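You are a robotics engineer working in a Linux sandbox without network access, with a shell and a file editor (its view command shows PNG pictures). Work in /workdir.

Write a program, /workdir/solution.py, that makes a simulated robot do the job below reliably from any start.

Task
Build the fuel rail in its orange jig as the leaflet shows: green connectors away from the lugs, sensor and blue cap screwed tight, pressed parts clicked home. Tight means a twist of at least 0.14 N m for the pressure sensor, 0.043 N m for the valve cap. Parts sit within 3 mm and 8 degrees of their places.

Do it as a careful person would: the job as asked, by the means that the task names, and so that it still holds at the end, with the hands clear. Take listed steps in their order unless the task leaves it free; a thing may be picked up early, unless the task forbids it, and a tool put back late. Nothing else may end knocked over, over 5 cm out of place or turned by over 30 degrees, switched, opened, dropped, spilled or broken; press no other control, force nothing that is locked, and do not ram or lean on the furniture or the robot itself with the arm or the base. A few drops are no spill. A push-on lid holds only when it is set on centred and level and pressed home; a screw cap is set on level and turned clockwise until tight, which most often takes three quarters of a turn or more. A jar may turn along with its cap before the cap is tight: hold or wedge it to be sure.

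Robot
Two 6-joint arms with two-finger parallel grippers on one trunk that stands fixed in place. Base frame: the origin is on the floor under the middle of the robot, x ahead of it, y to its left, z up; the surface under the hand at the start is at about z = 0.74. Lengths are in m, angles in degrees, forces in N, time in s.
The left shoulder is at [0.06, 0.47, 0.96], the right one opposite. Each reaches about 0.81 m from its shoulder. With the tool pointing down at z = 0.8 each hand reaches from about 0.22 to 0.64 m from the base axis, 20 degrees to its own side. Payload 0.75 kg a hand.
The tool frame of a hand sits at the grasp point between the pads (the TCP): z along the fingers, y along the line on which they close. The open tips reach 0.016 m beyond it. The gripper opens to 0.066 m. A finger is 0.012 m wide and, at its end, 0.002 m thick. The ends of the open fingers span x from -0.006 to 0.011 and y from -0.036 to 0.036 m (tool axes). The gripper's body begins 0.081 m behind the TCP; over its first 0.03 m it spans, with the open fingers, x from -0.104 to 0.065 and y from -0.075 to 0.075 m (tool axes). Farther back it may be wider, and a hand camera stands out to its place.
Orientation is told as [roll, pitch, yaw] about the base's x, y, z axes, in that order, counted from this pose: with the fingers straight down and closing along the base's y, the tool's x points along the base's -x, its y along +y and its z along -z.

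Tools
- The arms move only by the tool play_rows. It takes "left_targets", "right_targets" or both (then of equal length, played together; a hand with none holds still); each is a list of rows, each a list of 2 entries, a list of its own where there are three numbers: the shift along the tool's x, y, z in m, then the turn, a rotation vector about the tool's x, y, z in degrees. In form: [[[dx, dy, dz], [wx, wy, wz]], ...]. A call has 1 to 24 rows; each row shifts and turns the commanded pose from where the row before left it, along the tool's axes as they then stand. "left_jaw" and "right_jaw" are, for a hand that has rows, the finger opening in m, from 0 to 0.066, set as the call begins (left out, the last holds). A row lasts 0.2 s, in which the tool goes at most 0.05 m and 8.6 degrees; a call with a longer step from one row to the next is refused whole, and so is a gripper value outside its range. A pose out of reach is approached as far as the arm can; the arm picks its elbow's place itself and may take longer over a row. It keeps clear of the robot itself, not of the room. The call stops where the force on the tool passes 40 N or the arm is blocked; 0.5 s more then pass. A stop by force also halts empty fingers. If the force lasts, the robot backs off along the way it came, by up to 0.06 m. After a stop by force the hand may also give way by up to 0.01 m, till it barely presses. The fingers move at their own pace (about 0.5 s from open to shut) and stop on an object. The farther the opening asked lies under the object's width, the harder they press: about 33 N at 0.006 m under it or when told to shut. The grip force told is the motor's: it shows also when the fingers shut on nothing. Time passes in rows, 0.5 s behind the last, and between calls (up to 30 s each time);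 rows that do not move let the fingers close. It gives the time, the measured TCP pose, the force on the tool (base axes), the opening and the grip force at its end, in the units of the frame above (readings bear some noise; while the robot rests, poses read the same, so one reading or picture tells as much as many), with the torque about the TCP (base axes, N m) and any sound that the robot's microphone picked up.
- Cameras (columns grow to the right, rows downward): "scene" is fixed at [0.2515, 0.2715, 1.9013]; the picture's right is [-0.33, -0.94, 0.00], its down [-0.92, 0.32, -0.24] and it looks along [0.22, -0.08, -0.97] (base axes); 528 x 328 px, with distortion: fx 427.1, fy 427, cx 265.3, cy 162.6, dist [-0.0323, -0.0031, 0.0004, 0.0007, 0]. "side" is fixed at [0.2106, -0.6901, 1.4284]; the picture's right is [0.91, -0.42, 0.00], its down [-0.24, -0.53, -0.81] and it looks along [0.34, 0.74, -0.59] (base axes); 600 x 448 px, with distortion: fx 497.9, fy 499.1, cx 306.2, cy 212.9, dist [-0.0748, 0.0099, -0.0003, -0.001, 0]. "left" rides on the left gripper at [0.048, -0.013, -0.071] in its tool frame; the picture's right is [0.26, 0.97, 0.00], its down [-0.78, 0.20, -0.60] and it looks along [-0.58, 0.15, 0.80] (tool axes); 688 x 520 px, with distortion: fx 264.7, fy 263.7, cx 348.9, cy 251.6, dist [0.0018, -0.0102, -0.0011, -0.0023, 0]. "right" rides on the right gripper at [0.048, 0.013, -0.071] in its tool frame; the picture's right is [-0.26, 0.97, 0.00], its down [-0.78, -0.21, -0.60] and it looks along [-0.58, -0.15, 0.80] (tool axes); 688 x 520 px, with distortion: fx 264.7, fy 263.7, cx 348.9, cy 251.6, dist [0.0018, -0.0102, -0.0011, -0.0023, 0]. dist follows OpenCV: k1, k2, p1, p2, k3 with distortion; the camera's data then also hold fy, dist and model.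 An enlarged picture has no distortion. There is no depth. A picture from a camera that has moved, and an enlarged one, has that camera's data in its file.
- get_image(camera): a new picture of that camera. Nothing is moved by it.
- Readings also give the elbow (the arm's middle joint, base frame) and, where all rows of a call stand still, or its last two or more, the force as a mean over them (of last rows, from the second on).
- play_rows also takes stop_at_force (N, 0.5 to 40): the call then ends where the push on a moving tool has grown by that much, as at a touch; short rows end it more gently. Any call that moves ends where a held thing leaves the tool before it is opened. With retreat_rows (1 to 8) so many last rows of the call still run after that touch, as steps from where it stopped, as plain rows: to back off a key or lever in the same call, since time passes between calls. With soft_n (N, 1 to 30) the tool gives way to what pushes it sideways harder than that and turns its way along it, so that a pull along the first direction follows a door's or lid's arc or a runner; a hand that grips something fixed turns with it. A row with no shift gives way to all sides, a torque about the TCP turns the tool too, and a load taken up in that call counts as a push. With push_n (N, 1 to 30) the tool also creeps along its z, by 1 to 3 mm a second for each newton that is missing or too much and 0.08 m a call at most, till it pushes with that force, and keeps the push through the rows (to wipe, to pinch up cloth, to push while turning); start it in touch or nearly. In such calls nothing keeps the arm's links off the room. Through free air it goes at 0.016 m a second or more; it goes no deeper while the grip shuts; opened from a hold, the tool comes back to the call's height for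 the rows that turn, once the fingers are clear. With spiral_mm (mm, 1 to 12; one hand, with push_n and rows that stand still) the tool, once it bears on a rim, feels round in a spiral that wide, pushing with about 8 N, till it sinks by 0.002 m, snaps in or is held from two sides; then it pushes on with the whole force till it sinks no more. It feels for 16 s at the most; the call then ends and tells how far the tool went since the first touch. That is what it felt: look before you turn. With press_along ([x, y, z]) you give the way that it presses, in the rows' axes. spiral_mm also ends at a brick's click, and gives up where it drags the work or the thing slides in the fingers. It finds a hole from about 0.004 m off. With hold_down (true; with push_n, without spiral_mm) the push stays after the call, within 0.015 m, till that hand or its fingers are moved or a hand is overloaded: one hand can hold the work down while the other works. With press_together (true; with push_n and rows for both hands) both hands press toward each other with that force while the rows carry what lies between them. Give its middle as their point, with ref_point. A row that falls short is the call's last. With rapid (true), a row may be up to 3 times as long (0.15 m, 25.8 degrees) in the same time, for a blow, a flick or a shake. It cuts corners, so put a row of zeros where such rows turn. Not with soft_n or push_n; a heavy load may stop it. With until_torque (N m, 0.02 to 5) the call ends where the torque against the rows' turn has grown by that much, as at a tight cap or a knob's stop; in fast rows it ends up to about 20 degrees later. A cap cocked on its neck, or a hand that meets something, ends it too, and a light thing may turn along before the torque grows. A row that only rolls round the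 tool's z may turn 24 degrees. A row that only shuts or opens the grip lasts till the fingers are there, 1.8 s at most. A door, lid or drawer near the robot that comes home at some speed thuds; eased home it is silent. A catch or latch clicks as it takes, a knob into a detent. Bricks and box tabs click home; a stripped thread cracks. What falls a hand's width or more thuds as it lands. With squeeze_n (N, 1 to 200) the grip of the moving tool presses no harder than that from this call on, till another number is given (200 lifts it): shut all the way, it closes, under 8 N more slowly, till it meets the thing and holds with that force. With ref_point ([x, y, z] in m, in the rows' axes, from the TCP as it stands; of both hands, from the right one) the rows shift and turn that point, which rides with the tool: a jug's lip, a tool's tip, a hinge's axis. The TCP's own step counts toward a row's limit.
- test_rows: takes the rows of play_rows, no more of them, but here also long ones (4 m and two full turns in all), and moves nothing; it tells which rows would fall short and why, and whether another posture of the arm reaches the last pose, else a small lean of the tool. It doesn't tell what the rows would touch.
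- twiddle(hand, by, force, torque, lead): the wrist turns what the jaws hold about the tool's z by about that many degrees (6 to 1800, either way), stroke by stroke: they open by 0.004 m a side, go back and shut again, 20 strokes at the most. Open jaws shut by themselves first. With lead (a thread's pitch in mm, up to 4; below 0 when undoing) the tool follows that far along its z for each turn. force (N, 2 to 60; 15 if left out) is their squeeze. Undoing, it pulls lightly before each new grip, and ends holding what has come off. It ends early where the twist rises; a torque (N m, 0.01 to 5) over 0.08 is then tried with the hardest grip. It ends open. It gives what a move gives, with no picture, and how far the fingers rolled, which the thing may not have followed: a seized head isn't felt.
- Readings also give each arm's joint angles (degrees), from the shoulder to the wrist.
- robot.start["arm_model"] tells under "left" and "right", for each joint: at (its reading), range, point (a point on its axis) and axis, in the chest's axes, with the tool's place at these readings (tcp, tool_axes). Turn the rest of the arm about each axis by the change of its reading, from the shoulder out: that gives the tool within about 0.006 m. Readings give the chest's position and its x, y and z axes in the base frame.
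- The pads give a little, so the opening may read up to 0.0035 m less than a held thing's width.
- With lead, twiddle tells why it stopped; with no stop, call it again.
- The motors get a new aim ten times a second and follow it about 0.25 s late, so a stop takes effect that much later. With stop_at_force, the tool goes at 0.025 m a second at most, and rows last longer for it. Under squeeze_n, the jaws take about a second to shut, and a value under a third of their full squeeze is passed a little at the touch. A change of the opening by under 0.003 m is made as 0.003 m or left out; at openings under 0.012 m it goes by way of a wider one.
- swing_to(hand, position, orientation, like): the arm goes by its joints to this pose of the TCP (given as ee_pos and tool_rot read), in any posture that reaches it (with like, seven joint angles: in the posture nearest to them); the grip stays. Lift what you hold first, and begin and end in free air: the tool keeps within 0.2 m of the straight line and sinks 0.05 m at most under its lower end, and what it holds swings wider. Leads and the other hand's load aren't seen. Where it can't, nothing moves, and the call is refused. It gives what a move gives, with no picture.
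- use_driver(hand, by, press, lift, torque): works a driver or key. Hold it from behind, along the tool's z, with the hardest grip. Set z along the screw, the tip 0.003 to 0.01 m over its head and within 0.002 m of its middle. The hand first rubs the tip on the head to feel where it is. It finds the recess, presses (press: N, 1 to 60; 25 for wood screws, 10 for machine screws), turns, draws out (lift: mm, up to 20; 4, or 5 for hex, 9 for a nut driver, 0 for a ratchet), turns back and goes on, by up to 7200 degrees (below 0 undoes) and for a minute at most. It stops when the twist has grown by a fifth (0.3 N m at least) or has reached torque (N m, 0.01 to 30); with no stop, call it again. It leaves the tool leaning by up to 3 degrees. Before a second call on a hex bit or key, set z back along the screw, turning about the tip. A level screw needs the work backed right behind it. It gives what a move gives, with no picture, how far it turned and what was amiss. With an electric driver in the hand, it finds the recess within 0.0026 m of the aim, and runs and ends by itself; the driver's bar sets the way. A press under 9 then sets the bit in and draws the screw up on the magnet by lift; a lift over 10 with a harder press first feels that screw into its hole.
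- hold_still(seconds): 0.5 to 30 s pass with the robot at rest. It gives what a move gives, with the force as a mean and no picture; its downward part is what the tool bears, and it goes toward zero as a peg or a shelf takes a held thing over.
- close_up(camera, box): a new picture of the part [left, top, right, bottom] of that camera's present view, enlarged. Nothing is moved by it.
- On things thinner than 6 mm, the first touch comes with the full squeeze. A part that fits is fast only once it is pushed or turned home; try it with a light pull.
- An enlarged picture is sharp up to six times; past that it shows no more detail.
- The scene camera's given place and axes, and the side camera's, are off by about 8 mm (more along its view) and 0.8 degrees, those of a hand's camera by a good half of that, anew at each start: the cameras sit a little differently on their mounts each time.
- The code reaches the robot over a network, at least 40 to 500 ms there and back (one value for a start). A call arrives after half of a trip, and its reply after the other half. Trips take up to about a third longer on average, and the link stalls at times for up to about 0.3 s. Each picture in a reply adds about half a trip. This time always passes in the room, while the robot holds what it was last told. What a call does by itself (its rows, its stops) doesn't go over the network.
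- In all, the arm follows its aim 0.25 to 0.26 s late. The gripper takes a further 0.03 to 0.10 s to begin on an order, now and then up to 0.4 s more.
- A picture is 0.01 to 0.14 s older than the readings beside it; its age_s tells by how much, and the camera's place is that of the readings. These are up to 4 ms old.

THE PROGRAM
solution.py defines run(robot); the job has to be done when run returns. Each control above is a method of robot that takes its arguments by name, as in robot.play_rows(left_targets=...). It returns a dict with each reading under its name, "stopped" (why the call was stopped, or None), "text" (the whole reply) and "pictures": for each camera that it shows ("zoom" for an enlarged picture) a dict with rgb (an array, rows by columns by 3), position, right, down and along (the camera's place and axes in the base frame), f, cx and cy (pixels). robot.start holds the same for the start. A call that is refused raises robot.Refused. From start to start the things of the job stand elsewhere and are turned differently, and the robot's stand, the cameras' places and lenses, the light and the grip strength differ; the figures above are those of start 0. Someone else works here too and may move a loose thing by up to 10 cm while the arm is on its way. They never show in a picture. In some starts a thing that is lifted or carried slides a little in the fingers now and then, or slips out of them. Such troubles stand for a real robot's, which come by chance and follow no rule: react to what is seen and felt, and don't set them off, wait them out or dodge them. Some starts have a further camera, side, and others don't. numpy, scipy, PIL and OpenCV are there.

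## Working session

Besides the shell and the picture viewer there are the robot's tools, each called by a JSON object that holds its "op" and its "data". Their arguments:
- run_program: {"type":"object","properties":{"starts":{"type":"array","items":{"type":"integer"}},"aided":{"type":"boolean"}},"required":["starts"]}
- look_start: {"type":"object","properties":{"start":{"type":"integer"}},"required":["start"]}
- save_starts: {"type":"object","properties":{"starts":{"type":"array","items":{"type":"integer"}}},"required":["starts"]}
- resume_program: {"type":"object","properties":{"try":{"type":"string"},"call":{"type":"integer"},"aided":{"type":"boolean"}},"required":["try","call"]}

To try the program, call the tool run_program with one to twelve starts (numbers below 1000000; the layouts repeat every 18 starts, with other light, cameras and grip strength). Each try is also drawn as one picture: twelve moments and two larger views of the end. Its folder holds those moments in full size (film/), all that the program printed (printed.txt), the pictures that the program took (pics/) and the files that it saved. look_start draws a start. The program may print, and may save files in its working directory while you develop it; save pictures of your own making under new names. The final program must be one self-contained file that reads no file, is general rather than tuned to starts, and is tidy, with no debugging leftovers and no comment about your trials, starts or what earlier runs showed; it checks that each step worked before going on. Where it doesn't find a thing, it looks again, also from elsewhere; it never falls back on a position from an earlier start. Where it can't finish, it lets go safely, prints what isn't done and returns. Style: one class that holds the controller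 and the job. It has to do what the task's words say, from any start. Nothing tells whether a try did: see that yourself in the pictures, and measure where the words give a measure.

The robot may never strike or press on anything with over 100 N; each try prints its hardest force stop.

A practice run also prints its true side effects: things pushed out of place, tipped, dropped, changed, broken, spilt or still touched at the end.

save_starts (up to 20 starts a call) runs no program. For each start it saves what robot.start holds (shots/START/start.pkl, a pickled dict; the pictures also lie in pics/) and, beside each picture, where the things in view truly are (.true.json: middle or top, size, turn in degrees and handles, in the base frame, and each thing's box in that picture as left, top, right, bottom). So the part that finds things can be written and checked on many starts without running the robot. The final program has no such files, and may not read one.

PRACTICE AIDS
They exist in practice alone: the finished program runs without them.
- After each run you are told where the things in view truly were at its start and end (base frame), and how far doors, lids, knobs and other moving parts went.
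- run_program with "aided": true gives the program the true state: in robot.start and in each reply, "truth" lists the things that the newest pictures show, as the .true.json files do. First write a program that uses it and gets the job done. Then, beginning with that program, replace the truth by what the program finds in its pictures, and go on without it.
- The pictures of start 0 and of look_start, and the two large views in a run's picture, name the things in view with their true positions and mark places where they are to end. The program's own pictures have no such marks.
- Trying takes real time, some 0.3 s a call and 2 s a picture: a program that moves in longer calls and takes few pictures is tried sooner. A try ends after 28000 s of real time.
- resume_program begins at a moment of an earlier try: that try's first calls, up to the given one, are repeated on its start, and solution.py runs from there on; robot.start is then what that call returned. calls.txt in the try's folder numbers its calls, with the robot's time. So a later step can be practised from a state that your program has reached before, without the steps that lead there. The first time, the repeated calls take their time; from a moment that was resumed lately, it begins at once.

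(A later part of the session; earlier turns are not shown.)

```bash
cd /workdir && cat src/b_shapes.py
```

```text
# ---------------------------------------------------------------- drawings

METAL, PALE, BLACK, ORANGE, RED, AMBER, YELLOW, BRASS, GREEN, BLUE = range(10)
BACKDROP = -1


def solid(corners, paint, step=3.0, foot=False):
    """A convex piece. Each crease sample holds: point, tangent, and for both faces normal, way in and paint."""
    corners = np.array(corners, float)
    hull = ConvexHull(corners)
    normals, middles = hull.equations[:, :3], corners[hull.simplices].mean(1)
    creases = []
    for a, neighbours in enumerate(hull.neighbors):
        for k, b in enumerate(neighbours):
            start, end = corners[np.delete(hull.simplices[a], k)]
            on_floor = max(start[2], end[2]) < corners[:, 2].min() + 1e-6
            if b < a or normals[a] @ normals[b] > 0.999 or (on_floor and not foot):
                continue
            count, tangent = round(np.linalg.norm(end - start) / step), unit(end - start)
            ways = [unit(way - tangent * (way @ tangent)) for way in middles[[a, b]] - start]
            creases += [np.r_[start + (i + 0.5) / count * (end - start), tangent, normals[a], normals[b],
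                              ways[0], ways[1], paint, paint] for i in range(count)]
    planes = np.unique(hull.equations.round(6), axis=0)
    return Record(creases=creases, bands=[], cones=[], planes=[planes], hulls=[corners])


def turned(profile, x=0.0, y=0.0, step=2.0, opaque=True):
    """A round piece from its profile of (radius, height[, paint from here on]), drawn up the outside."""
    knots = np.array([knot[:2] for knot in profile], float)
    paints = []
    for knot in profile:
        paints.append(knot[2] if len(knot) > 2 else paints[-1])
    ways = unit(np.diff(knots, axis=0))
    creases, bands, cones, hulls = [], [], [], []
    for k in range(1, len(knots) - 1):
        (radius, z), before, after = knots[k], ways[k - 1], ways[k]
        count = max(10, int(2 * np.pi * radius / step))
        for angle in (np.arange(count) + 0.37 * k) * 2 * np.pi / count:
            c, s = np.cos(angle), np.sin(angle)
            flat = np.array([(before[1], -before[0]), (after[1], -after[0]), -before, after])
            creases.append(np.r_[x + radius * c, y + radius * s, z, -s, c, 0,
                                 (flat[:, [0, 0, 1]] * [c, s, 1]).ravel(), paints[k - 1], paints[k]])
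    around = np.arange(12) * np.pi / 6
    for low, high, way, paint in zip(knots, knots[1:], ways, paints):
        count = int(np.linalg.norm(high - low) / step * 1.5 + 0.3) if way[1] > 0.3 else 0
        bands += [np.r_[x, y, low + (i + 0.5) / count * (high - low), way, paint] for i in range(count)]
        cones.append(np.r_[x, y, low, high - low])
        if way[1] > 0.3:
            hulls.append(np.vstack([np.c_[x + r * np.cos(around), y + r * np.sin(around), np.full(12, z)]
                                    for r, z in (low, high)]))
    return Record(creases=creases, bands=bands, cones=cones * opaque, planes=[], hulls=hulls * opaque)


def bulk(corners):
    """A piece that is only in the way; its edges aren't looked for."""
    return Record(creases=[], bands=[], cones=[], planes=[], hulls=[np.array(corners, float)])


def block(x0, x1, y0, y1, z0, z1, chamfer=0.0):
    corners = []
    for x, dx in ((x0, chamfer), (x1, -chamfer)):
        for y, dy in ((y0, chamfer), (y1, -chamfer)):
            corners += [(u, v, z) for u, v in ((x + dx, y), (x, y + dy)) for z in (z0, z1 - chamfer)]
            corners.append((x + dx, y + dy, z1))
    return np.unique(corners, axis=0)


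def plate(x, y, half_x, half_y, radius, z0, z1):
    return [(x + sx * (half_x - radius + radius * np.cos(a)), y + sy * (half_y - radius + radius * np.sin(a)), z)
            for sx in (1, -1) for sy in (1, -1) for a in np.arange(4) * np.pi / 6 for z in (z0, z1)]


def hexagon(x, y, flats, z0, z1, phase=0.0):
    return [(x + flats / 3 ** 0.5 * np.cos(a), y + flats / 3 ** 0.5 * np.sin(a), z)
            for a in np.arange(6) * np.pi / 3 + phase for z in (z0, z1)]


def drawing(*pieces):
    """Pieces joined to one drawing."""
    def stack(name, width):
        return np.array([row for piece in pieces for row in getattr(piece, name)]).reshape(-1, width)

    planes = [group for piece in pieces for group in piece.planes]
    hulls = [hull for piece in pieces for hull in piece.hulls]
    corners = np.vstack(hulls)
    middle = (corners.min(0) + corners.max(0)) / 2
    return Record(creases=stack('creases', 20), bands=stack('bands', 7), cones=stack('cones', 6),
                  planes=np.vstack(planes + [np.zeros((0, 4))]), firsts=np.cumsum([0] + list(map(len, planes)))[:-1],
                  hulls=hulls, corners=corners, middle=middle, radius=np.linalg.norm(corners - middle, axis=1).max())


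def distance_from(hulls, points):
    """About how far points lie outside a set of convex hulls."""
    return np.min([(points @ planes[:, :3].T + planes[:, 3]).max(-1)
                   for planes in (np.unique(ConvexHull(hull).equations.round(4), axis=0) for hull in hulls)], axis=0)


def hidden(shape, points, eye):
    """Which points the drawing hides from the eye."""
    sight, covered = eye - points, np.zeros(len(points), bool)
    if len(shape.planes):
        slope = sight @ shape.planes[:, :3].T
        entering = slope < -1e-9
        crossing = -(points @ shape.planes[:, :3].T + shape.planes[:, 3]) / np.where(abs(slope) < 1e-9, 1e-9, slope)
        enter = np.maximum.reduceat(np.where(entering, crossing, 0), shape.firsts, 1)
        leave = np.minimum.reduceat(np.where(entering, 1, crossing), shape.firsts, 1)
        covered |= (np.maximum(enter, 0) < np.minimum(leave, 1)).any(1)
    if len(shape.cones):
        x, y, r, z, dr, dz = shape.cones.T
        climb = np.where(abs(sight[:, 2:]) < 1e-4, 1e-4, sight[:, 2:])
        t0, dt = (z - points[:, 2:]) / climb, dz / climb
        ax, ay = points[:, :1] + t0 * sight[:, :1] - x, points[:, 1:2] + t0 * sight[:, 1:2] - y
        bx, by = dt * sight[:, :1], dt * sight[:, 1:2]
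        a, b = bx * bx + by * by - dr * dr + 1e-12, ax * bx + ay * by - r * dr
        square = b * b - a * (ax * ax + ay * ay - r * r)
        for sign in (1, -1):
            s = (sign * np.sqrt(np.maximum(square, 0)) - b) / a
            covered |= ((square > 0) & (s >= 0) & (s <= 1) & (t0 + s * dt > 0) & (t0 + s * dt < 1)).any(1)
    return covered


def outline(shape, eye):
    """The edges facing the eye, as rows of point, tangent, way across, outward way, paint before and after."""
    c = shape.creases
    sight = unit(eye - c[:, :3])
    first, second = (c[:, 6:9] * sight).sum(1) > 0.02, (c[:, 9:12] * sight).sum(1) > 0.02
    across = c[:, 15:18] * second[:, None] - c[:, 12:15] * first[:, None]
    across[second & ~first] *= -1
    rows = [np.c_[c[:, :6], across, unit(c[:, 6:9] + c[:, 9:12]), np.where(first, c[:, 18], c[:, 19]),
                  np.where(first & second, c[:, 19], BACKDROP)][first | second]]
    x, y, r, z, dr, dz, paint = shape.bands.T
    grazing = (r - dr / dz * (z - eye[2])) / np.maximum(np.hypot(eye[0] - x, eye[1] - y), 1e-6)
    for sign in (1, -1):
        angle = np.arctan2(eye[1] - y, eye[0] - x) + sign * np.arccos(np.clip(grazing, -1, 1))
        cos, sin = np.cos(angle), np.sin(angle)
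        normal = np.c_[dz * cos, dz * sin, -dr]
        rows.append(np.c_[x + r * cos, y + r * sin, z, dr * cos, dr * sin, dz, normal, normal,
                          paint, np.full(len(x), BACKDROP)][abs(grazing) < 0.97])
    return np.vstack(rows)


# ---------------------------------------------------------------- the things of the job

RAIL_SEAT = shift(z=26.0)
HOLDER_X, HOLDER_Y, HOLDER_TOP = 290.0, 65.0, 20.0
HOLDER_HOLES = [(side * HOLDER_X, HOLDER_Y + (k - 1.5) * 58, radius)
                for side, radii in ((-1, [7.1] * 4), (1, [6.6, 6.2, 5.5, 5.5])) for k, radius in enumerate(radii)]
CUPS = (-139.5, -46.5, 46.5, 139.5)
ORANGE_BLOCKS = [(-18, 18, -22, 22)] + [box for s in (1, -1) for box in (
    (93 * s - 14, 93 * s + 14, -12, 41), (165 * s - 18, 165 * s + 18, -22, 22))]


def fixture_drawing():
    """The jig and the two strips of holes beside it."""
    pieces = [solid(plate(0, 9, 215, 49, 6, 0, 8), PALE, 8)]
    pieces += [solid(block(*box, 8, 26, 2.7), ORANGE, 5, foot=True) for box in ORANGE_BLOCKS]
    for s in (1, -1):
        cheek = ((12.5, 26), (22, 26), (22, 39), (15.5, 39), (12.5, 34.2))
        pieces += [solid([(165 * s + x, side * y, z) for x in (-12, 12) for y, z in cheek], ORANGE, 4)
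                   for side in (1, -1)]
        stop = ((190.5, 8), (200, 8), (200, 39), (193.5, 39), (190.5, 34.2))
        pieces.append(solid([(s * x, y, z) for y in (-14, 14) for x, z in stop], ORANGE, 4, foot=True))
        pieces.append(solid(plate(s * HOLDER_X, HOLDER_Y, 26, 122, 7, 0, 6), PALE, 9))
        pieces.append(solid(plate(s * HOLDER_X, HOLDER_Y, 15, 102.6, 1.5, 6, HOLDER_TOP), PALE, 9))
        pieces += [bulk(hexagon(206.5 * s, 9 + y, 10, 8, 13)) for y in (-40, 40)]
        pieces += [bulk(hexagon(s * HOLDER_X + x, HOLDER_Y + y, 10, 6, 11)) for x in (-17, 17) for y in (-112, 112)]
    pieces += [turned([(r + 1, HOLDER_TOP, PALE), (r, HOLDER_TOP), (r - 0.1, HOLDER_TOP - 1)], x, y, opaque=False)
               for x, y, r in HOLDER_HOLES]
    return drawing(*pieces)


def rail_drawing():
    def boss(x, radius, top, mouth, bore):
        return turned([(radius + 1, 18, METAL), (radius, 18), (radius, top - 0.6), (radius - 0.6, top),
                       (mouth, top), (bore, top - mouth + bore), (bore, 18)], x, step=2.5)

    pieces = [solid(block(-190, 190, -12, 12, 0, 18, 2.8), METAL, 5)]
    pieces += [boss(x, 10.1, 32, 8.5, 6.9) for x in CUPS] + [boss(0, 11, 28, 7.4, 6.1), boss(93, 9.4, 28, 7.2, 5.8)]
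    for x in (-93, 93):
        pieces.append(solid(plate(x, 22, 12, 17, 3, 0, 10), METAL))
        pieces.append(turned([(6.2, 10, METAL), (5.2, 10), (5.1, 9)], x, 25, opaque=False))
    pieces.append(turned([(4, 18, METAL), (4, 41.2), (5.2, 42.4), (4, 43.6), (4, 56.5), (3, 58), (0, 58)], 179))
    pieces.append(solid(hexagon(-93, 0, 13, 18, 27, 30 * DEG), BRASS, foot=True))
    pieces.append(turned([(3.9, 27, BRASS), (3.9, 35.2), (3.1, 36), (0, 36)], -93))
    return drawing(*pieces)


def injector_drawing():
    """O-ring end at the origin, connector towards -y."""
    half = block(-8, 8, -6.05, 6.05, 0, 11.05, 1.85)
    connector = carried(shift(z=34.3) @ turn('x', 114.3 * DEG) @ shift(z=16.5), np.vstack([half, -half]))
    body = [(0, 0, METAL), (5.2, 0), (6.6, 1.8), (6.6, 3.6, BLUE), (6.6, 5.6, METAL), (6.6, 11, BLACK), (8.35, 11),
            (8.35, 45), (7.8, 45, METAL), (7.8, 55), (4.7, 55), (4.7, 77.1), (3.5, 78.3), (0, 78.3)]
    return drawing(turned(body), solid(connector, GREEN, 2, foot=True))


def sensor_drawing():
    top = [(8.5, 20.2, BRASS), (8.5, 21.6), (10.85, 21.6), (10.85, 25.7), (9.05, 27.5), (8.3, 27.5, BLACK), (8.3, 44),
           (7.3, 45), (0, 45)]
    return drawing(turned([(0, 0, BRASS), (4.55, 0), (5.55, 1.9), (5.55, 9.8)]), turned(top),
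                   solid(hexagon(0, 0, 24, 10.7, 19.3) + hexagon(0, 0, 22.2, 9.8, 20.2), BRASS, 2, foot=True))


def cap_drawing(radius, height, bore, paint):
    return drawing(turned([(bore, 3, paint), (bore, 0.4), (radius, 0.4), (radius, height - 1), (radius - 1, height),
                           (0, height)], step=1.5))


FIXTURE = fixture_drawing()
DRAWINGS = {
    'rail': rail_drawing(),
    'injector': injector_drawing(),
    'sensor': sensor_drawing(),
    'ring': drawing(turned([(5.2, 1.5, AMBER), (5.2, 0.5), (10.5, 0.5), (10.5, 9.5), (10, 10), (6.2, 10), (5.2, 9),
                            (5.2, 1.5)], step=1.5)),
    'nozzle cap': cap_drawing(7.4, 18, 5.2, YELLOW),
    'inlet cap': cap_drawing(7.45, 18, 5.0, RED),
    'valve cap': cap_drawing(7.15, 16, 4.6, BLUE),
    'bush': drawing(turned([(0, 0, BLACK), (3.9, 0), (4.9, 1.2), (4.9, 8), (8.9, 8), (8.9, 21.4), (8.2, 22.1),
                            (0, 22.1)], step=1.5)),
    'damper': drawing(turned([(0, 0, METAL), (4.9, 0), (5.5, 1), (5.5, 14), (16, 14), (16, 27), (12, 32), (0, 32)])),
}

# What gives a part away: a paint, where on the part it is, its least area, and the (tilt, spin) degrees it rests in.
ANY_WAY = ((0, 0), (90, 0), (180, 0))
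MARKS = {
    'rail': (BRASS, (-93, 0, 27), 30, ((0, 0),)),
    'injector': (GREEN, (0, -17, 26), 60, ((80, 0), (94, 0), (80, 180), (94, 180))),
    'sensor': (BRASS, (0, 0, 15), 120, ((88, 0), (100, 0), (88, 30), (100, 30), (0, 0), (180, 0))),
    'ring': (AMBER, (0, 0, 6), 90, ((0, 0), (90, 0))),
    'nozzle cap': (YELLOW, (0, 0, 9), 80, ANY_WAY),
    'inlet cap': (RED, (0, 0, 9), 80, ANY_WAY),
    'valve cap': (BLUE, (0, 0, 8), 70, ANY_WAY),
    'bush': (BLACK, (0, 0, 13), 110, ANY_WAY),
    'damper': (METAL, (0, 0, 19), 150, ANY_WAY),
}

# Sections of a finger in the tool frame: z, x from, x to, inner face beyond half the opening, thickness.
FINGER = np.array([(15.8, -1.5, 8.5, 0.1, 1.6), (-24.6, -15.7, 16.4, 3.9, 15.6), (-45, -27, 28, 5, 23),
                   (-66, -31, 31, 5, 23)])
TIP, PAD_X = FINGER[0, 0], 3.5
HAND_BLOCKS = [(-42, 42, -75, 75, -125, -72), (-104, -30, -26, 26, -135, -81), (30, 66, -28, 28, -95, -62),
               (-36, 36, -36, 36, -235, -120)]


def finger_corners(side, opening, sections=FINGER):
    return np.array([(x, side * (opening / 2 + inner + depth), z) for z, x0, x1, inner, thickness in sections
                     for x in (x0, x1) for depth in (0, thickness)])


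def fingertip_drawing(opening):
    """The front part of both fingers, with the window in their inner faces."""
    pieces = []
    for side in (1, -1):
        pieces.append(solid(finger_corners(side, opening, FINGER[:2]), BLACK, 1.0))
        apex = np.array([3.0, side * (opening / 2 + 2.1), -5.7])
        window = []
        for x in (6.8, -6.1):
            way = np.array([x, side * (opening / 2 + 3.85), -24.6]) - apex
            window += [np.r_[apex + t * way, unit(way), 0, -side, 0, 0, -side, 0, -1, 0, 0, 1, 0, 0, BLACK, BLACK]
                       for t in np.linspace(0.05, 0.95, 18)]
        pieces.append(Record(creases=window, bands=[], cones=[], planes=[], hulls=[]))
    return drawing(*pieces)


def skin(x0, x1, y0, y1, z0, z1, step):
    """Points on the faces of a box."""
    grid = np.stack(np.meshgrid(*[np.linspace(a, b, int(np.ceil((b - a) / step)) + 1)
                                  for a, b in ((x0, x1), (y0, y1), (z0, z1))]), -1).reshape(-1, 3)
    return grid[((grid == (x0, y0, z0)) | (grid == (x1, y1, z1))).any(1)]


def finger_skin():
    """Points on the finger at +y of a shut hand."""
    layers = []
    for z in np.r_[np.arange(TIP, -10, -2.5), np.arange(-12, -67, -6)]:
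        x0, x1, inner, thickness = [np.interp(-z, -FINGER[:, 0], column) for column in FINGER.T[1:]]
        layers.append(skin(x0, x1, inner, inner + thickness, z, z, 4 if z > -10 else 8))
    return np.vstack(layers)


FINGER_SKIN = finger_skin()
HAND_SKIN = np.vstack([skin(*box, 16) for box in HAND_BLOCKS])


def fingers(opening):
    return np.vstack([(FINGER_SKIN + [0, opening / 2, 0]) * [1, side, 1] for side in (1, -1)])


def hand_hulls(opening):
    return [block(*box) for box in HAND_BLOCKS] + [finger_corners(side, opening, FINGER[k:k + 2])
                                                   for side in (1, -1) for k in range(len(FINGER) - 1)]


# Where a part may be gripped: the height on its axis, its width there, the end that is held, and the drawback.
TOP, FOOT = 0, 1
HOLDS = {
    'rail': ((26, 22, TOP, 0),),
    'injector': ((50.5, 15.6, TOP, 0), (12.5, 16.7, FOOT, 0), (61, 9.4, TOP, 3)),
    'sensor': ((35, 16.6, TOP, 0), (15, 27.7, FOOT, 0), (2, 11.1, FOOT, 0.5)),
    'ring': ((6.3, 21, TOP, 0),),
    'nozzle cap': ((10, 14.8, TOP, 0), (16, 14.8, TOP, 1), (2, 14.8, FOOT, 1)),
    'inlet cap': ((10, 14.9, TOP, 0), (16, 14.9, TOP, 1), (2, 14.9, FOOT, 1)),
    'valve cap': ((9, 14.3, TOP, 0), (14.5, 14.3, TOP, 1), (1.5, 14.3, FOOT, 1)),
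    'bush': ((16.5, 17.8, TOP, 0), (-0.3, 9.8, FOOT, 0), (5.5, 9.8, FOOT, 0)),
    'damper': ((21, 32, TOP, 0), (3, 11, FOOT, 0)),
}
# How deep in the hand the held spot lies, how much wider than the part the fingers come down, and the drawback.
BITES = ((11.3, 9, 0), (13.8, 5.5, 1))


@cache
def grasps_of(kind):
    """Every way to hold a part that keeps the fingers off the rest of it; the poses are the part's in the tool frame."""
    shape, rows = DRAWINGS[kind], []
    near = [hull for hull in shape.hulls if abs(hull[:, 0]).min() < 40 or np.ptp(hull[:, 0]) > 80]
    leans = np.arange(-40, 41, 5) if kind == 'rail' else np.arange(-170, 181, 10)
    for (height, width, end, drawback), (depth, gap, shallow) in product(HOLDS[kind], BITES):
        points = np.vstack([fingers(width + 2), fingers(width + gap)])
        points = points[points[:, 2] > -30]
        for lean in leans * DEG:
            poses = shift(PAD_X, 0, depth) @ turn('y', lean) @ turn('x', np.pi) @ SPINS @ shift(z=-height)
            tried = poses if kind in ('rail', 'injector') else poses[:1]
            free = distance_from(near, (points - tried[:, None, :3, 3]) @ tried[:, :3, :3]).min(1) > 0.2
            rows += [(pose, width, width + gap, end, lean, drawback + shallow, len(rows))
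                     for pose in poses[np.broadcast_to(free, len(poses))]]
    names = ('poses', 'widths', 'openings', 'ends', 'leans', 'drawbacks', 'families')
    return Record(**dict(zip(names, map(np.array, zip(*rows)))))
```

```bash
cd /workdir && cat src/d_control.py
```

```text
# ---------------------------------------------------------------- controller and job

PICTURE = np.array([688.0, 520.0])
MAP_CORNER, MAP_SIZE = np.array([-1000, -700]), (1500, 2000)
ARM_DOUBT = np.r_[60, 60, 8, np.array([0.5, 0.5, 4, 2, 1, 1, 4, 3, 4]) * DEG, 0.5, 0.4, 0.7, np.array([0.3] * 3) * DEG]
POSE_NOISE = scatter(0.3, 0.08)
SAG = np.array([0, 0.225, 0.13, 1.0, 0.6, 1.0]) * DEG
FRICTION = np.array([0.15, 0.7, 0.33, 0.25, 0.25, 0.25]) * DEG
OPEN = 66.0
WEIGHTS = {'rail': 4.0}
SQUEEZES = {}
KEYED, LYING = ('rail', 'injector'), ('injector', 'sensor', 'bush')
HANDING, SETTING = 2.5, 3.5
COUNTS = {'injector': 4, 'ring': 4, 'nozzle cap': 4, 'bush': 2}
LIKELY, SURE = 0.45, 0.55


class FuelRailJob:
    """Calibrates both arms on the jig, finds the parts and builds them in, in the leaflet's order."""

    def __init__(self, robot):
        self.robot, self.reading = robot, robot.start
        self.rng = np.random.default_rng(0)
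        self.base = shift(z=-TABLE_HEIGHT)
        self.fixed, self.barred = [], np.zeros(MAP_SIZE, np.uint8)
        self.parts = [Record(kind=kind, drawing=shape, pose=None, last=None, in_hand=None, fitted=False)
                      for kind, shape in DRAWINGS.items() for _ in range(COUNTS.get(kind, 1))]
        self.maps = {}
        self.arms = [self.new_arm(name, side) for name, side in SIDES.items()]

    # ------------------------------------------------------------ readings and calibration

    def new_arm(self, name, side):
        shoulder = shift(*np.round(np.array(self.reading['chest position']) * 1000) + [60, -470 * side, 0])
        arm = Record(name=name, side=side, shoulder=shoulder, errors=np.zeros(18), doubt=np.diag(ARM_DOUBT ** 2),
                     sightings=[], bias=np.zeros((2, 6)), grey=np.full(3, 128.0), held=None, jaw=OPEN)
        self.read(arm)
        arm.command = arm.told
        arm.camera = arm.told_camera = inverse(shoulder @ links(side, arm.q)[-1]) @ \
            self.camera_pose(self.reading['pictures'][name])
        return arm

    @staticmethod
    def camera_pose(picture):
        axes = Rotation.from_matrix(np.c_[picture['right'], picture['down'], picture['along']]).as_matrix()
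        return frame(axes, np.array(picture['position']) * 1000)

    def read(self, arm):
        """Takes the newest readings; the tool's pose is told more finely than the joints, so both are used."""
        name = arm.name
        rotation = Rotation.from_euler('xyz', self.reading[name + '_tool_rot'], degrees=True).as_matrix()
        arm.told = frame(rotation @ FINGERS_DOWN, np.array(self.reading[name + '_ee_pos']) * 1000)
        q = np.delete(self.reading[name + '_joint angles'], 2) * DEG
        frames = arm.shoulder @ links(arm.side, q)
        weights = np.repeat([0.0075, 1], 3)
        slopes = adjoint(frame(frames[-1, :3, :3].T, 0)) @ jacobian(arm.side, frames, frames[-1, :3, 3])
        arm.q = q + np.linalg.lstsq(np.vstack([slopes * weights[:, None], np.eye(6)]),
                                    np.r_[difference(frames[-1], arm.told) * weights, np.zeros(6)], rcond=None)[0]
        arm.opening = self.reading[name + '_grip_width'] * 1000

    def call(self, control, **arguments):
        self.reading = getattr(self.robot, control)(**arguments)
        for arm in self.arms:
            self.read(arm)
        return self.reading

    def frames(self, arm, q):
        """The true frames of the joints and the tool at these joint readings."""
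        frames = self.base @ arm.shoulder @ nudge(arm.errors[:6]) @ links(arm.side, q + arm.errors[6:12])
        frames[-1] = frames[-1] @ nudge(arm.errors[12:])
        return frames

    def pose(self, arm, q=None):
        return self.frames(arm, arm.q if q is None else q)[-1]

    def shoulder(self, arm):
        return self.frames(arm, arm.q)[0, :3, 3]

    def joints(self, arm, poses):
        """The joint readings that truly bring the tool to these poses, and whether the arm can take them."""
        root = self.base @ arm.shoulder @ nudge(arm.errors[:6])
        q, reached = joints_for(arm.side, inverse(root) @ poses @ inverse(nudge(arm.errors[12:])))
        q = q - arm.errors[6:12]
        return q, reached & ((q > JOINT_LIMITS[0]) & (q < JOINT_LIMITS[1])).all(-1)

    def camera_slopes(self, arm, q):
        """The camera's pose, and how it changes with each of the arm's errors."""
        frames = self.frames(arm, q)
        camera = frames[-1] @ arm.camera
        slopes = np.c_[adjoint(inverse(camera) @ self.base @ arm.shoulder @ nudge(arm.errors[:6])),
                       adjoint(frame(camera[:3, :3].T, 0)) @ jacobian(arm.side, frames, camera[:3, 3]),
                       adjoint(inverse(arm.camera))]
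        return camera, slopes

    def calibrate(self, arm, rounds):
        """Fits the arm's errors to all its sightings of the jig, trusting those less that stand out."""
        for _ in range(rounds):
            normal, pull = np.diag(ARM_DOUBT ** -2.0), -arm.errors / ARM_DOUBT ** 2
            for sighting in arm.sightings:
                camera, slopes = self.camera_slopes(arm, sighting.q)
                miss = difference(camera, sighting.camera)
                weight = sighting.weight / (1 + (rounds == 1) * miss @ sighting.weight @ miss / 30)
                normal += slopes.T @ weight @ slopes
                pull += slopes.T @ weight @ miss
            arm.doubt = np.linalg.inv(normal)
            arm.errors = arm.errors + arm.doubt @ pull

    # ------------------------------------------------------------ pictures

    def picture(self, arm, points=None, zoom=1.0, middle=PICTURE / 2):
        """A view from the arm's camera, enlarged round a pixel, or round points of the world as far as they fit."""
        if points is not None:
            in_camera = carried(inverse(self.pose(arm) @ arm.camera), np.reshape(points, (-1, 3)))
            pixels = project(self.lenses[arm.name], in_camera)
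            middle = (pixels.min(0) + pixels.max(0)) / 2
            zoom = np.clip((PICTURE / (np.ptp(pixels, axis=0) + 1)).min(), 1, zoom)
        corner = np.clip(middle - PICTURE / zoom / 2, 0, PICTURE - PICTURE / zoom)
        box = np.r_[corner, corner + PICTURE / zoom].round().tolist()
        return self.view_of(arm, self.robot.close_up(camera=arm.name, box=box)['pictures']['zoom'])

    def view_of(self, arm, shot):
        tool = inverse(arm.shoulder) @ self.camera_pose(shot) @ inverse(arm.told_camera)
        view = Record(arm=arm, q=joints_for(arm.side, tool)[0], opening=arm.opening, focal=shot['f'],
                      centre=np.array([shot['cx'], shot['cy']]), masked=np.ones(shot['rgb'].shape[:2], np.uint8))
        view.pose = self.pose(arm, view.q) @ arm.camera
        view.masked[4:-4, 4:-4] = 0
        for side in (1, -1):
            for k in range(len(FINGER) - 1):
                corners = carried(inverse(arm.camera), finger_corners(side, arm.opening, FINGER[k:k + 2]))
                fill(view.masked, project(view, corners), 1)
        view.masked = cv2.dilate(view.masked, np.ones((7, 7), np.uint8))
        pixels = np.argwhere(view.masked[::12, ::12] == 0) * 12
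        spots = on_level(view, pixels[:, ::-1], 0.0)
        on_table = (self.heights(spots, 20) == 0) & self.on_bench(spots)
        if on_table.sum() > 150:
            arm.grey = np.median(shot['rgb'][tuple(pixels[on_table].T)], axis=0) + 1.0
        view.tones = tones_of(shot['rgb'], arm.grey)
        return view

    def on_bench(self, points):
        x, y, _ = np.moveaxis(carried(inverse(self.base), points), -1, 0)
        return (x > 200) & (x < 820) & (abs(y) < 690)

    def find_camera(self, arm):
        """Finds where the camera sits on its hand from the fingers' edges at three openings."""
        shots = []
        for opening in (OPEN, 45.0, 24.0):
            self.grip(arm, opening)
            view = self.picture(arm, carried(self.pose(arm), (0, 0, 5)), 2.2)
            view.masked[4:-4, 4:-4] = 0
            shots.append((view, fingertip_drawing(arm.opening)))
        doubt, best = scatter(3.5, 0.5), None
        to_camera = adjoint(inverse(arm.told_camera))
        for view, fingers in shots[:2] * 2:
            view.pose = arm.told_camera
            at_middle = adjoint(shift(*-fingers.middle) @ arm.told_camera)
            pose = search(view, fingers, np.eye(4), at_middle @ doubt @ at_middle.T, self.rng)
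            fits = []
            for other, drawn in shots:
                other.pose = arm.told_camera
                at_middle = adjoint(shift(*-drawn.middle) @ arm.told_camera)
                fits.append(refine([other], drawn, pose, at_middle @ scatter(3.5, 0.3) @ at_middle.T,
                                   (5, 3, 2, 1.5, 1.2), expected=np.eye(4)))
            score = np.mean([fit.score for fit in fits])
            if best is None or score > best.score:
                evidence = sum(fit.evidence for fit in fits) + to_camera.T @ np.linalg.inv(doubt) @ to_camera * 1e-3
                step = np.linalg.solve(evidence, sum(fit.evidence @ difference(pose, fit.pose) for fit in fits))
                best = Record(score=score, pose=pose @ nudge(step))
            if best.score > 0.7:
                break
        arm.camera = inverse(best.pose) @ arm.told_camera
        return best.score

    def sight_jig(self, view, doubt=None):
        """Looks for the jig in a view; where it is found, the view's pose and the arm's calibration are mended."""
        arm = view.arm
        view.pose, slopes = self.camera_slopes(arm, view.q)
        to_middle = adjoint(shift(*-FIXTURE.middle) @ view.pose)
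        if doubt is None:
            doubt = to_middle @ (slopes @ arm.doubt @ slopes.T + 4 * POSE_NOISE) @ to_middle.T
        blockers = self.blockers()
        for attempt in range(3):
            start = np.eye(4)
            if attempt or np.trace(doubt[:3, :3]) > 3:
                start = search(view, FIXTURE, start, doubt * (1 + attempt), self.rng, blockers)
            fit = refine([view], FIXTURE, start, doubt * 9, (2, 1.5, 1, 1, 0.8), blockers, np.eye(4))
            if fit.count < 60:
                break
            if fit.score > 0.66:
                view.pose = inverse(fit.pose) @ view.pose
                to_camera = adjoint(view.pose)
                doubt = np.linalg.inv(to_camera.T @ fit.evidence @ to_camera + np.linalg.inv(scatter(50, 10)))
                arm.sightings.append(Record(q=view.q, camera=view.pose, weight=np.linalg.inv(doubt + POSE_NOISE)))
                self.calibrate(arm, 3 if len(arm.sightings) < 5 else 1)
                return True
        return False

    # ------------------------------------------------------------ room to move

    def blockers(self, but=None):
        return [(part.drawing, part.pose) for part in self.parts if part is not but and part.pose is not None]

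    def heights(self, points, margin, but=None):
        """The height of the highest thing within a margin of each point."""
        things = self.fixed + self.blockers(but)
        state = b''.join(pose.round(1).tobytes() for _, pose in things)
        if state not in self.maps:
            heights = self.barred.copy()
            hulls = [carried(pose, hull) for shape, pose in things for hull in shape.hulls]
            for hull in sorted(hulls, key=lambda corners: corners[:, 2].max()):
                fill(heights, hull[:, :2] - MAP_CORNER, int(np.clip(hull[:, 2].max().round(), 0, 255)))
            self.maps = dict(list(self.maps.items())[-1:] + [(state, {0: heights})])
        maps = self.maps[state]
        if margin not in maps:
            outline_kind = cv2.MORPH_ELLIPSE if margin < 8 else cv2.MORPH_RECT
            maps[margin] = cv2.dilate(maps[0], cv2.getStructuringElement(outline_kind, (2 * margin + 1,) * 2))
        cells = np.clip((points[..., :2] - MAP_CORNER).round().astype(int), 0, np.array(MAP_SIZE[::-1]) - 1)
        return maps[margin][cells[..., 1], cells[..., 0]]

    def headroom(self, poses, points, margin, but=None):
        """How high the lowest of some points that ride with the tool stays over what lies under it."""
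        spots = points @ np.swapaxes(poses[..., :3, :3], -1, -2) + poses[..., None, :3, 3]
        heights = self.heights(spots, margin, but)
        return (spots[..., 2] - np.where(heights == 255, 330, heights)).min(-1)

    def riders(self, arm):
        """Points on the hand and on what it holds."""
        points = [fingers(max(arm.jaw, arm.opening))[::3], HAND_SKIN[::2]]
        if arm.held:
            points.append(carried(arm.held.in_hand, arm.held.drawing.corners))
        return np.vstack(points)

    # ------------------------------------------------------------ motion

    def yielding(self, arm, q, force, point):
        """How far the joints give under a force at a point of the tool frame."""
        frames = self.frames(arm, q)
        return jacobian(arm.side, frames, carried(frames[-1], point))[:3].T @ force / JOINT_STIFFNESS

    def lag(self, arm, q, way):
        """How far the joints stay off their aim after moving one way (1, -1) or while they rest (0)."""
        sag = SAG * weight_torques(arm.side, q)
        if arm.held:
            sag = sag + self.yielding(arm, q, (0, 0, -WEIGHTS.get(arm.held.kind, 0.0)), arm.held.in_hand[:3, 3])
        return sag - way * (FRICTION + [0, 0.3, 0, 0, 0, 0] * abs(sag)) + arm.bias[0] + way * arm.bias[1]

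    def send(self, arm, aims, **options):
        """Plays joint aims as rows; tells whether they ran through."""
        poses, last = [], arm.command
        for aim in aims:
            pose = arm.shoulder @ links(arm.side, aim)[-1]
            step = difference(last, pose)
            count = int(max(np.linalg.norm(step[:3]) / 49, np.linalg.norm(step[3:]) / (8.5 * DEG))) + 1
            poses += [last @ nudge(step * (k + 1) / count) for k in range(count)]
            last = pose
        self.heard = ''
        for batch in np.array_split(poses, (len(poses) + 23) // 24):
            steps = [difference(a, b) for a, b in zip([arm.command, *batch], batch)]
            rows = [[(step[:3] / 1000).tolist(), (step[3:] / DEG).tolist()] for step in steps]
            reply = self.call('play_rows', **{arm.name + '_targets': rows, arm.name + '_jaw': arm.jaw / 1000},
                              **options)
            self.heard += reply['text']
            arm.command = arm.told if reply['stopped'] else batch[-1]
            if reply['stopped']:
                return False
        return True

    def anchor(self, arm):
        """Orders the arm to where it is, so that its commanded pose is known."""
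        aim = arm.q - self.lag(arm, arm.q, 0)
        arm.command = arm.shoulder @ links(arm.side, aim)[-1]
        angles = Rotation.from_matrix(arm.command[:3, :3] @ FINGERS_DOWN).as_euler('xyz', degrees=True)
        self.call('swing_to', hand=arm.name, position=(arm.command[:3, 3] / 1000).tolist(),
                  orientation=angles.tolist(), like=np.insert(aim / DEG, 2, 0).tolist())

    def drive(self, arm, path, exact=False):
        """Takes the joints along a path, leading each by its friction, and leaves them where they don't creep."""
        aims, last, way = [], arm.q, np.zeros(6)
        for q in path:
            way = np.clip(way + (q - last) / (0.03 * DEG), -1, 1)
            aims.append(q - self.lag(arm, q, way))
            last = q
        moved = abs(last - arm.q) > 0.25 * DEG
        arrived = self.send(arm, aims + aims[-1:] * (2 if exact else 1) + [last - self.lag(arm, last, 0)])
        if arrived and exact:
            miss = np.clip(arm.q - last, -0.4 * DEG, 0.4 * DEG) * moved
            arm.bias += 0.1 * np.array([miss, miss * way])
        return arrived

    def straight(self, arm, start, goal, step):
        """The joint path along a straight line of the tool."""
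        way = difference(start, goal)
        count = int(max(np.linalg.norm(way[:3]) / step, np.linalg.norm(way[3:]) / (min(step / 4, 7) * DEG))) + 1
        return list(self.joints(arm, np.array([start @ nudge(way * (k + 1) / count) for k in range(count)]))[0])

    def move(self, arm, goal, step=20.0, exact=False):
        return self.drive(arm, self.straight(arm, self.pose(arm), goal, step), exact)

    def travel(self, arm, goal, exact=False, alone=True):
        """Goes up, across as low as is safe, and down to a pose; the other arm makes room first."""
        if alone:
            self.park(self.other(arm))
        start, riders = self.pose(arm), self.riders(arm)
        for level in np.arange(min(start[2, 3], goal[2, 3]), 450, 20):
            tops = [shift(z=max(level - pose[2, 3], 0)) @ pose for pose in (start, goal)]
            a, b = self.joints(arm, np.array(tops))[0]
            probes = np.array([self.pose(arm, a + (b - a) * t) for t in np.linspace(0, 1, 16)])
            steps = np.array([difference(u, v) for u, v in zip(probes, probes[1:])])
            length = np.linalg.norm(steps[:, :3], axis=1).sum()
            if self.headroom(probes, riders, 20).min() > min(25, 8 + length / 8):
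                break
        count = int(max(length / 42, np.linalg.norm(steps[:, 3:], axis=1).sum() / (7.8 * DEG))) + 1
        path = self.straight(arm, start, tops[0], 35) if tops[0][2, 3] > start[2, 3] else []
        path += [a + (b - a) * t for t in (np.arange(count) + 1) / count]
        if tops[1][2, 3] > goal[2, 3]:
            path += self.straight(arm, tops[1], goal, 30)
        before = path[-2] if len(path) > 1 else arm.q
        return self.drive(arm, path[:-1] + [0.75 * path[-1] + 0.25 * before, path[-1]], exact)

    def grip(self, arm, opening, **options):
        arm.jaw = opening
        still = [[[0, 0, 0], [0, 0, 0]]]
        self.call('play_rows', **{arm.name + '_targets': still, arm.name + '_jaw': opening / 1000}, **options)

    def park(self, arm):
        pose = self.base @ frame(FINGERS_DOWN, (250, -600 * arm.side, TABLE_HEIGHT + 270))
        if np.linalg.norm(self.pose(arm)[:3, 3] - pose[:3, 3]) > 40:
            self.travel(arm, pose, alone=False)

    def other(self, arm):
        return self.arms[arm is self.arms[0]]

    def facing(self, arm, point, distance, turns, aside=-0.12):
        """Tool poses, turned as given, from which the camera sees a point just past the fingertips."""
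        poses = np.array(turns)
        poses[..., :3, 3] = point - poses[..., :3, :3] @ (arm.camera[:3, 3] + distance * unit(np.array([aside, 0, 1])))
        return poses
```

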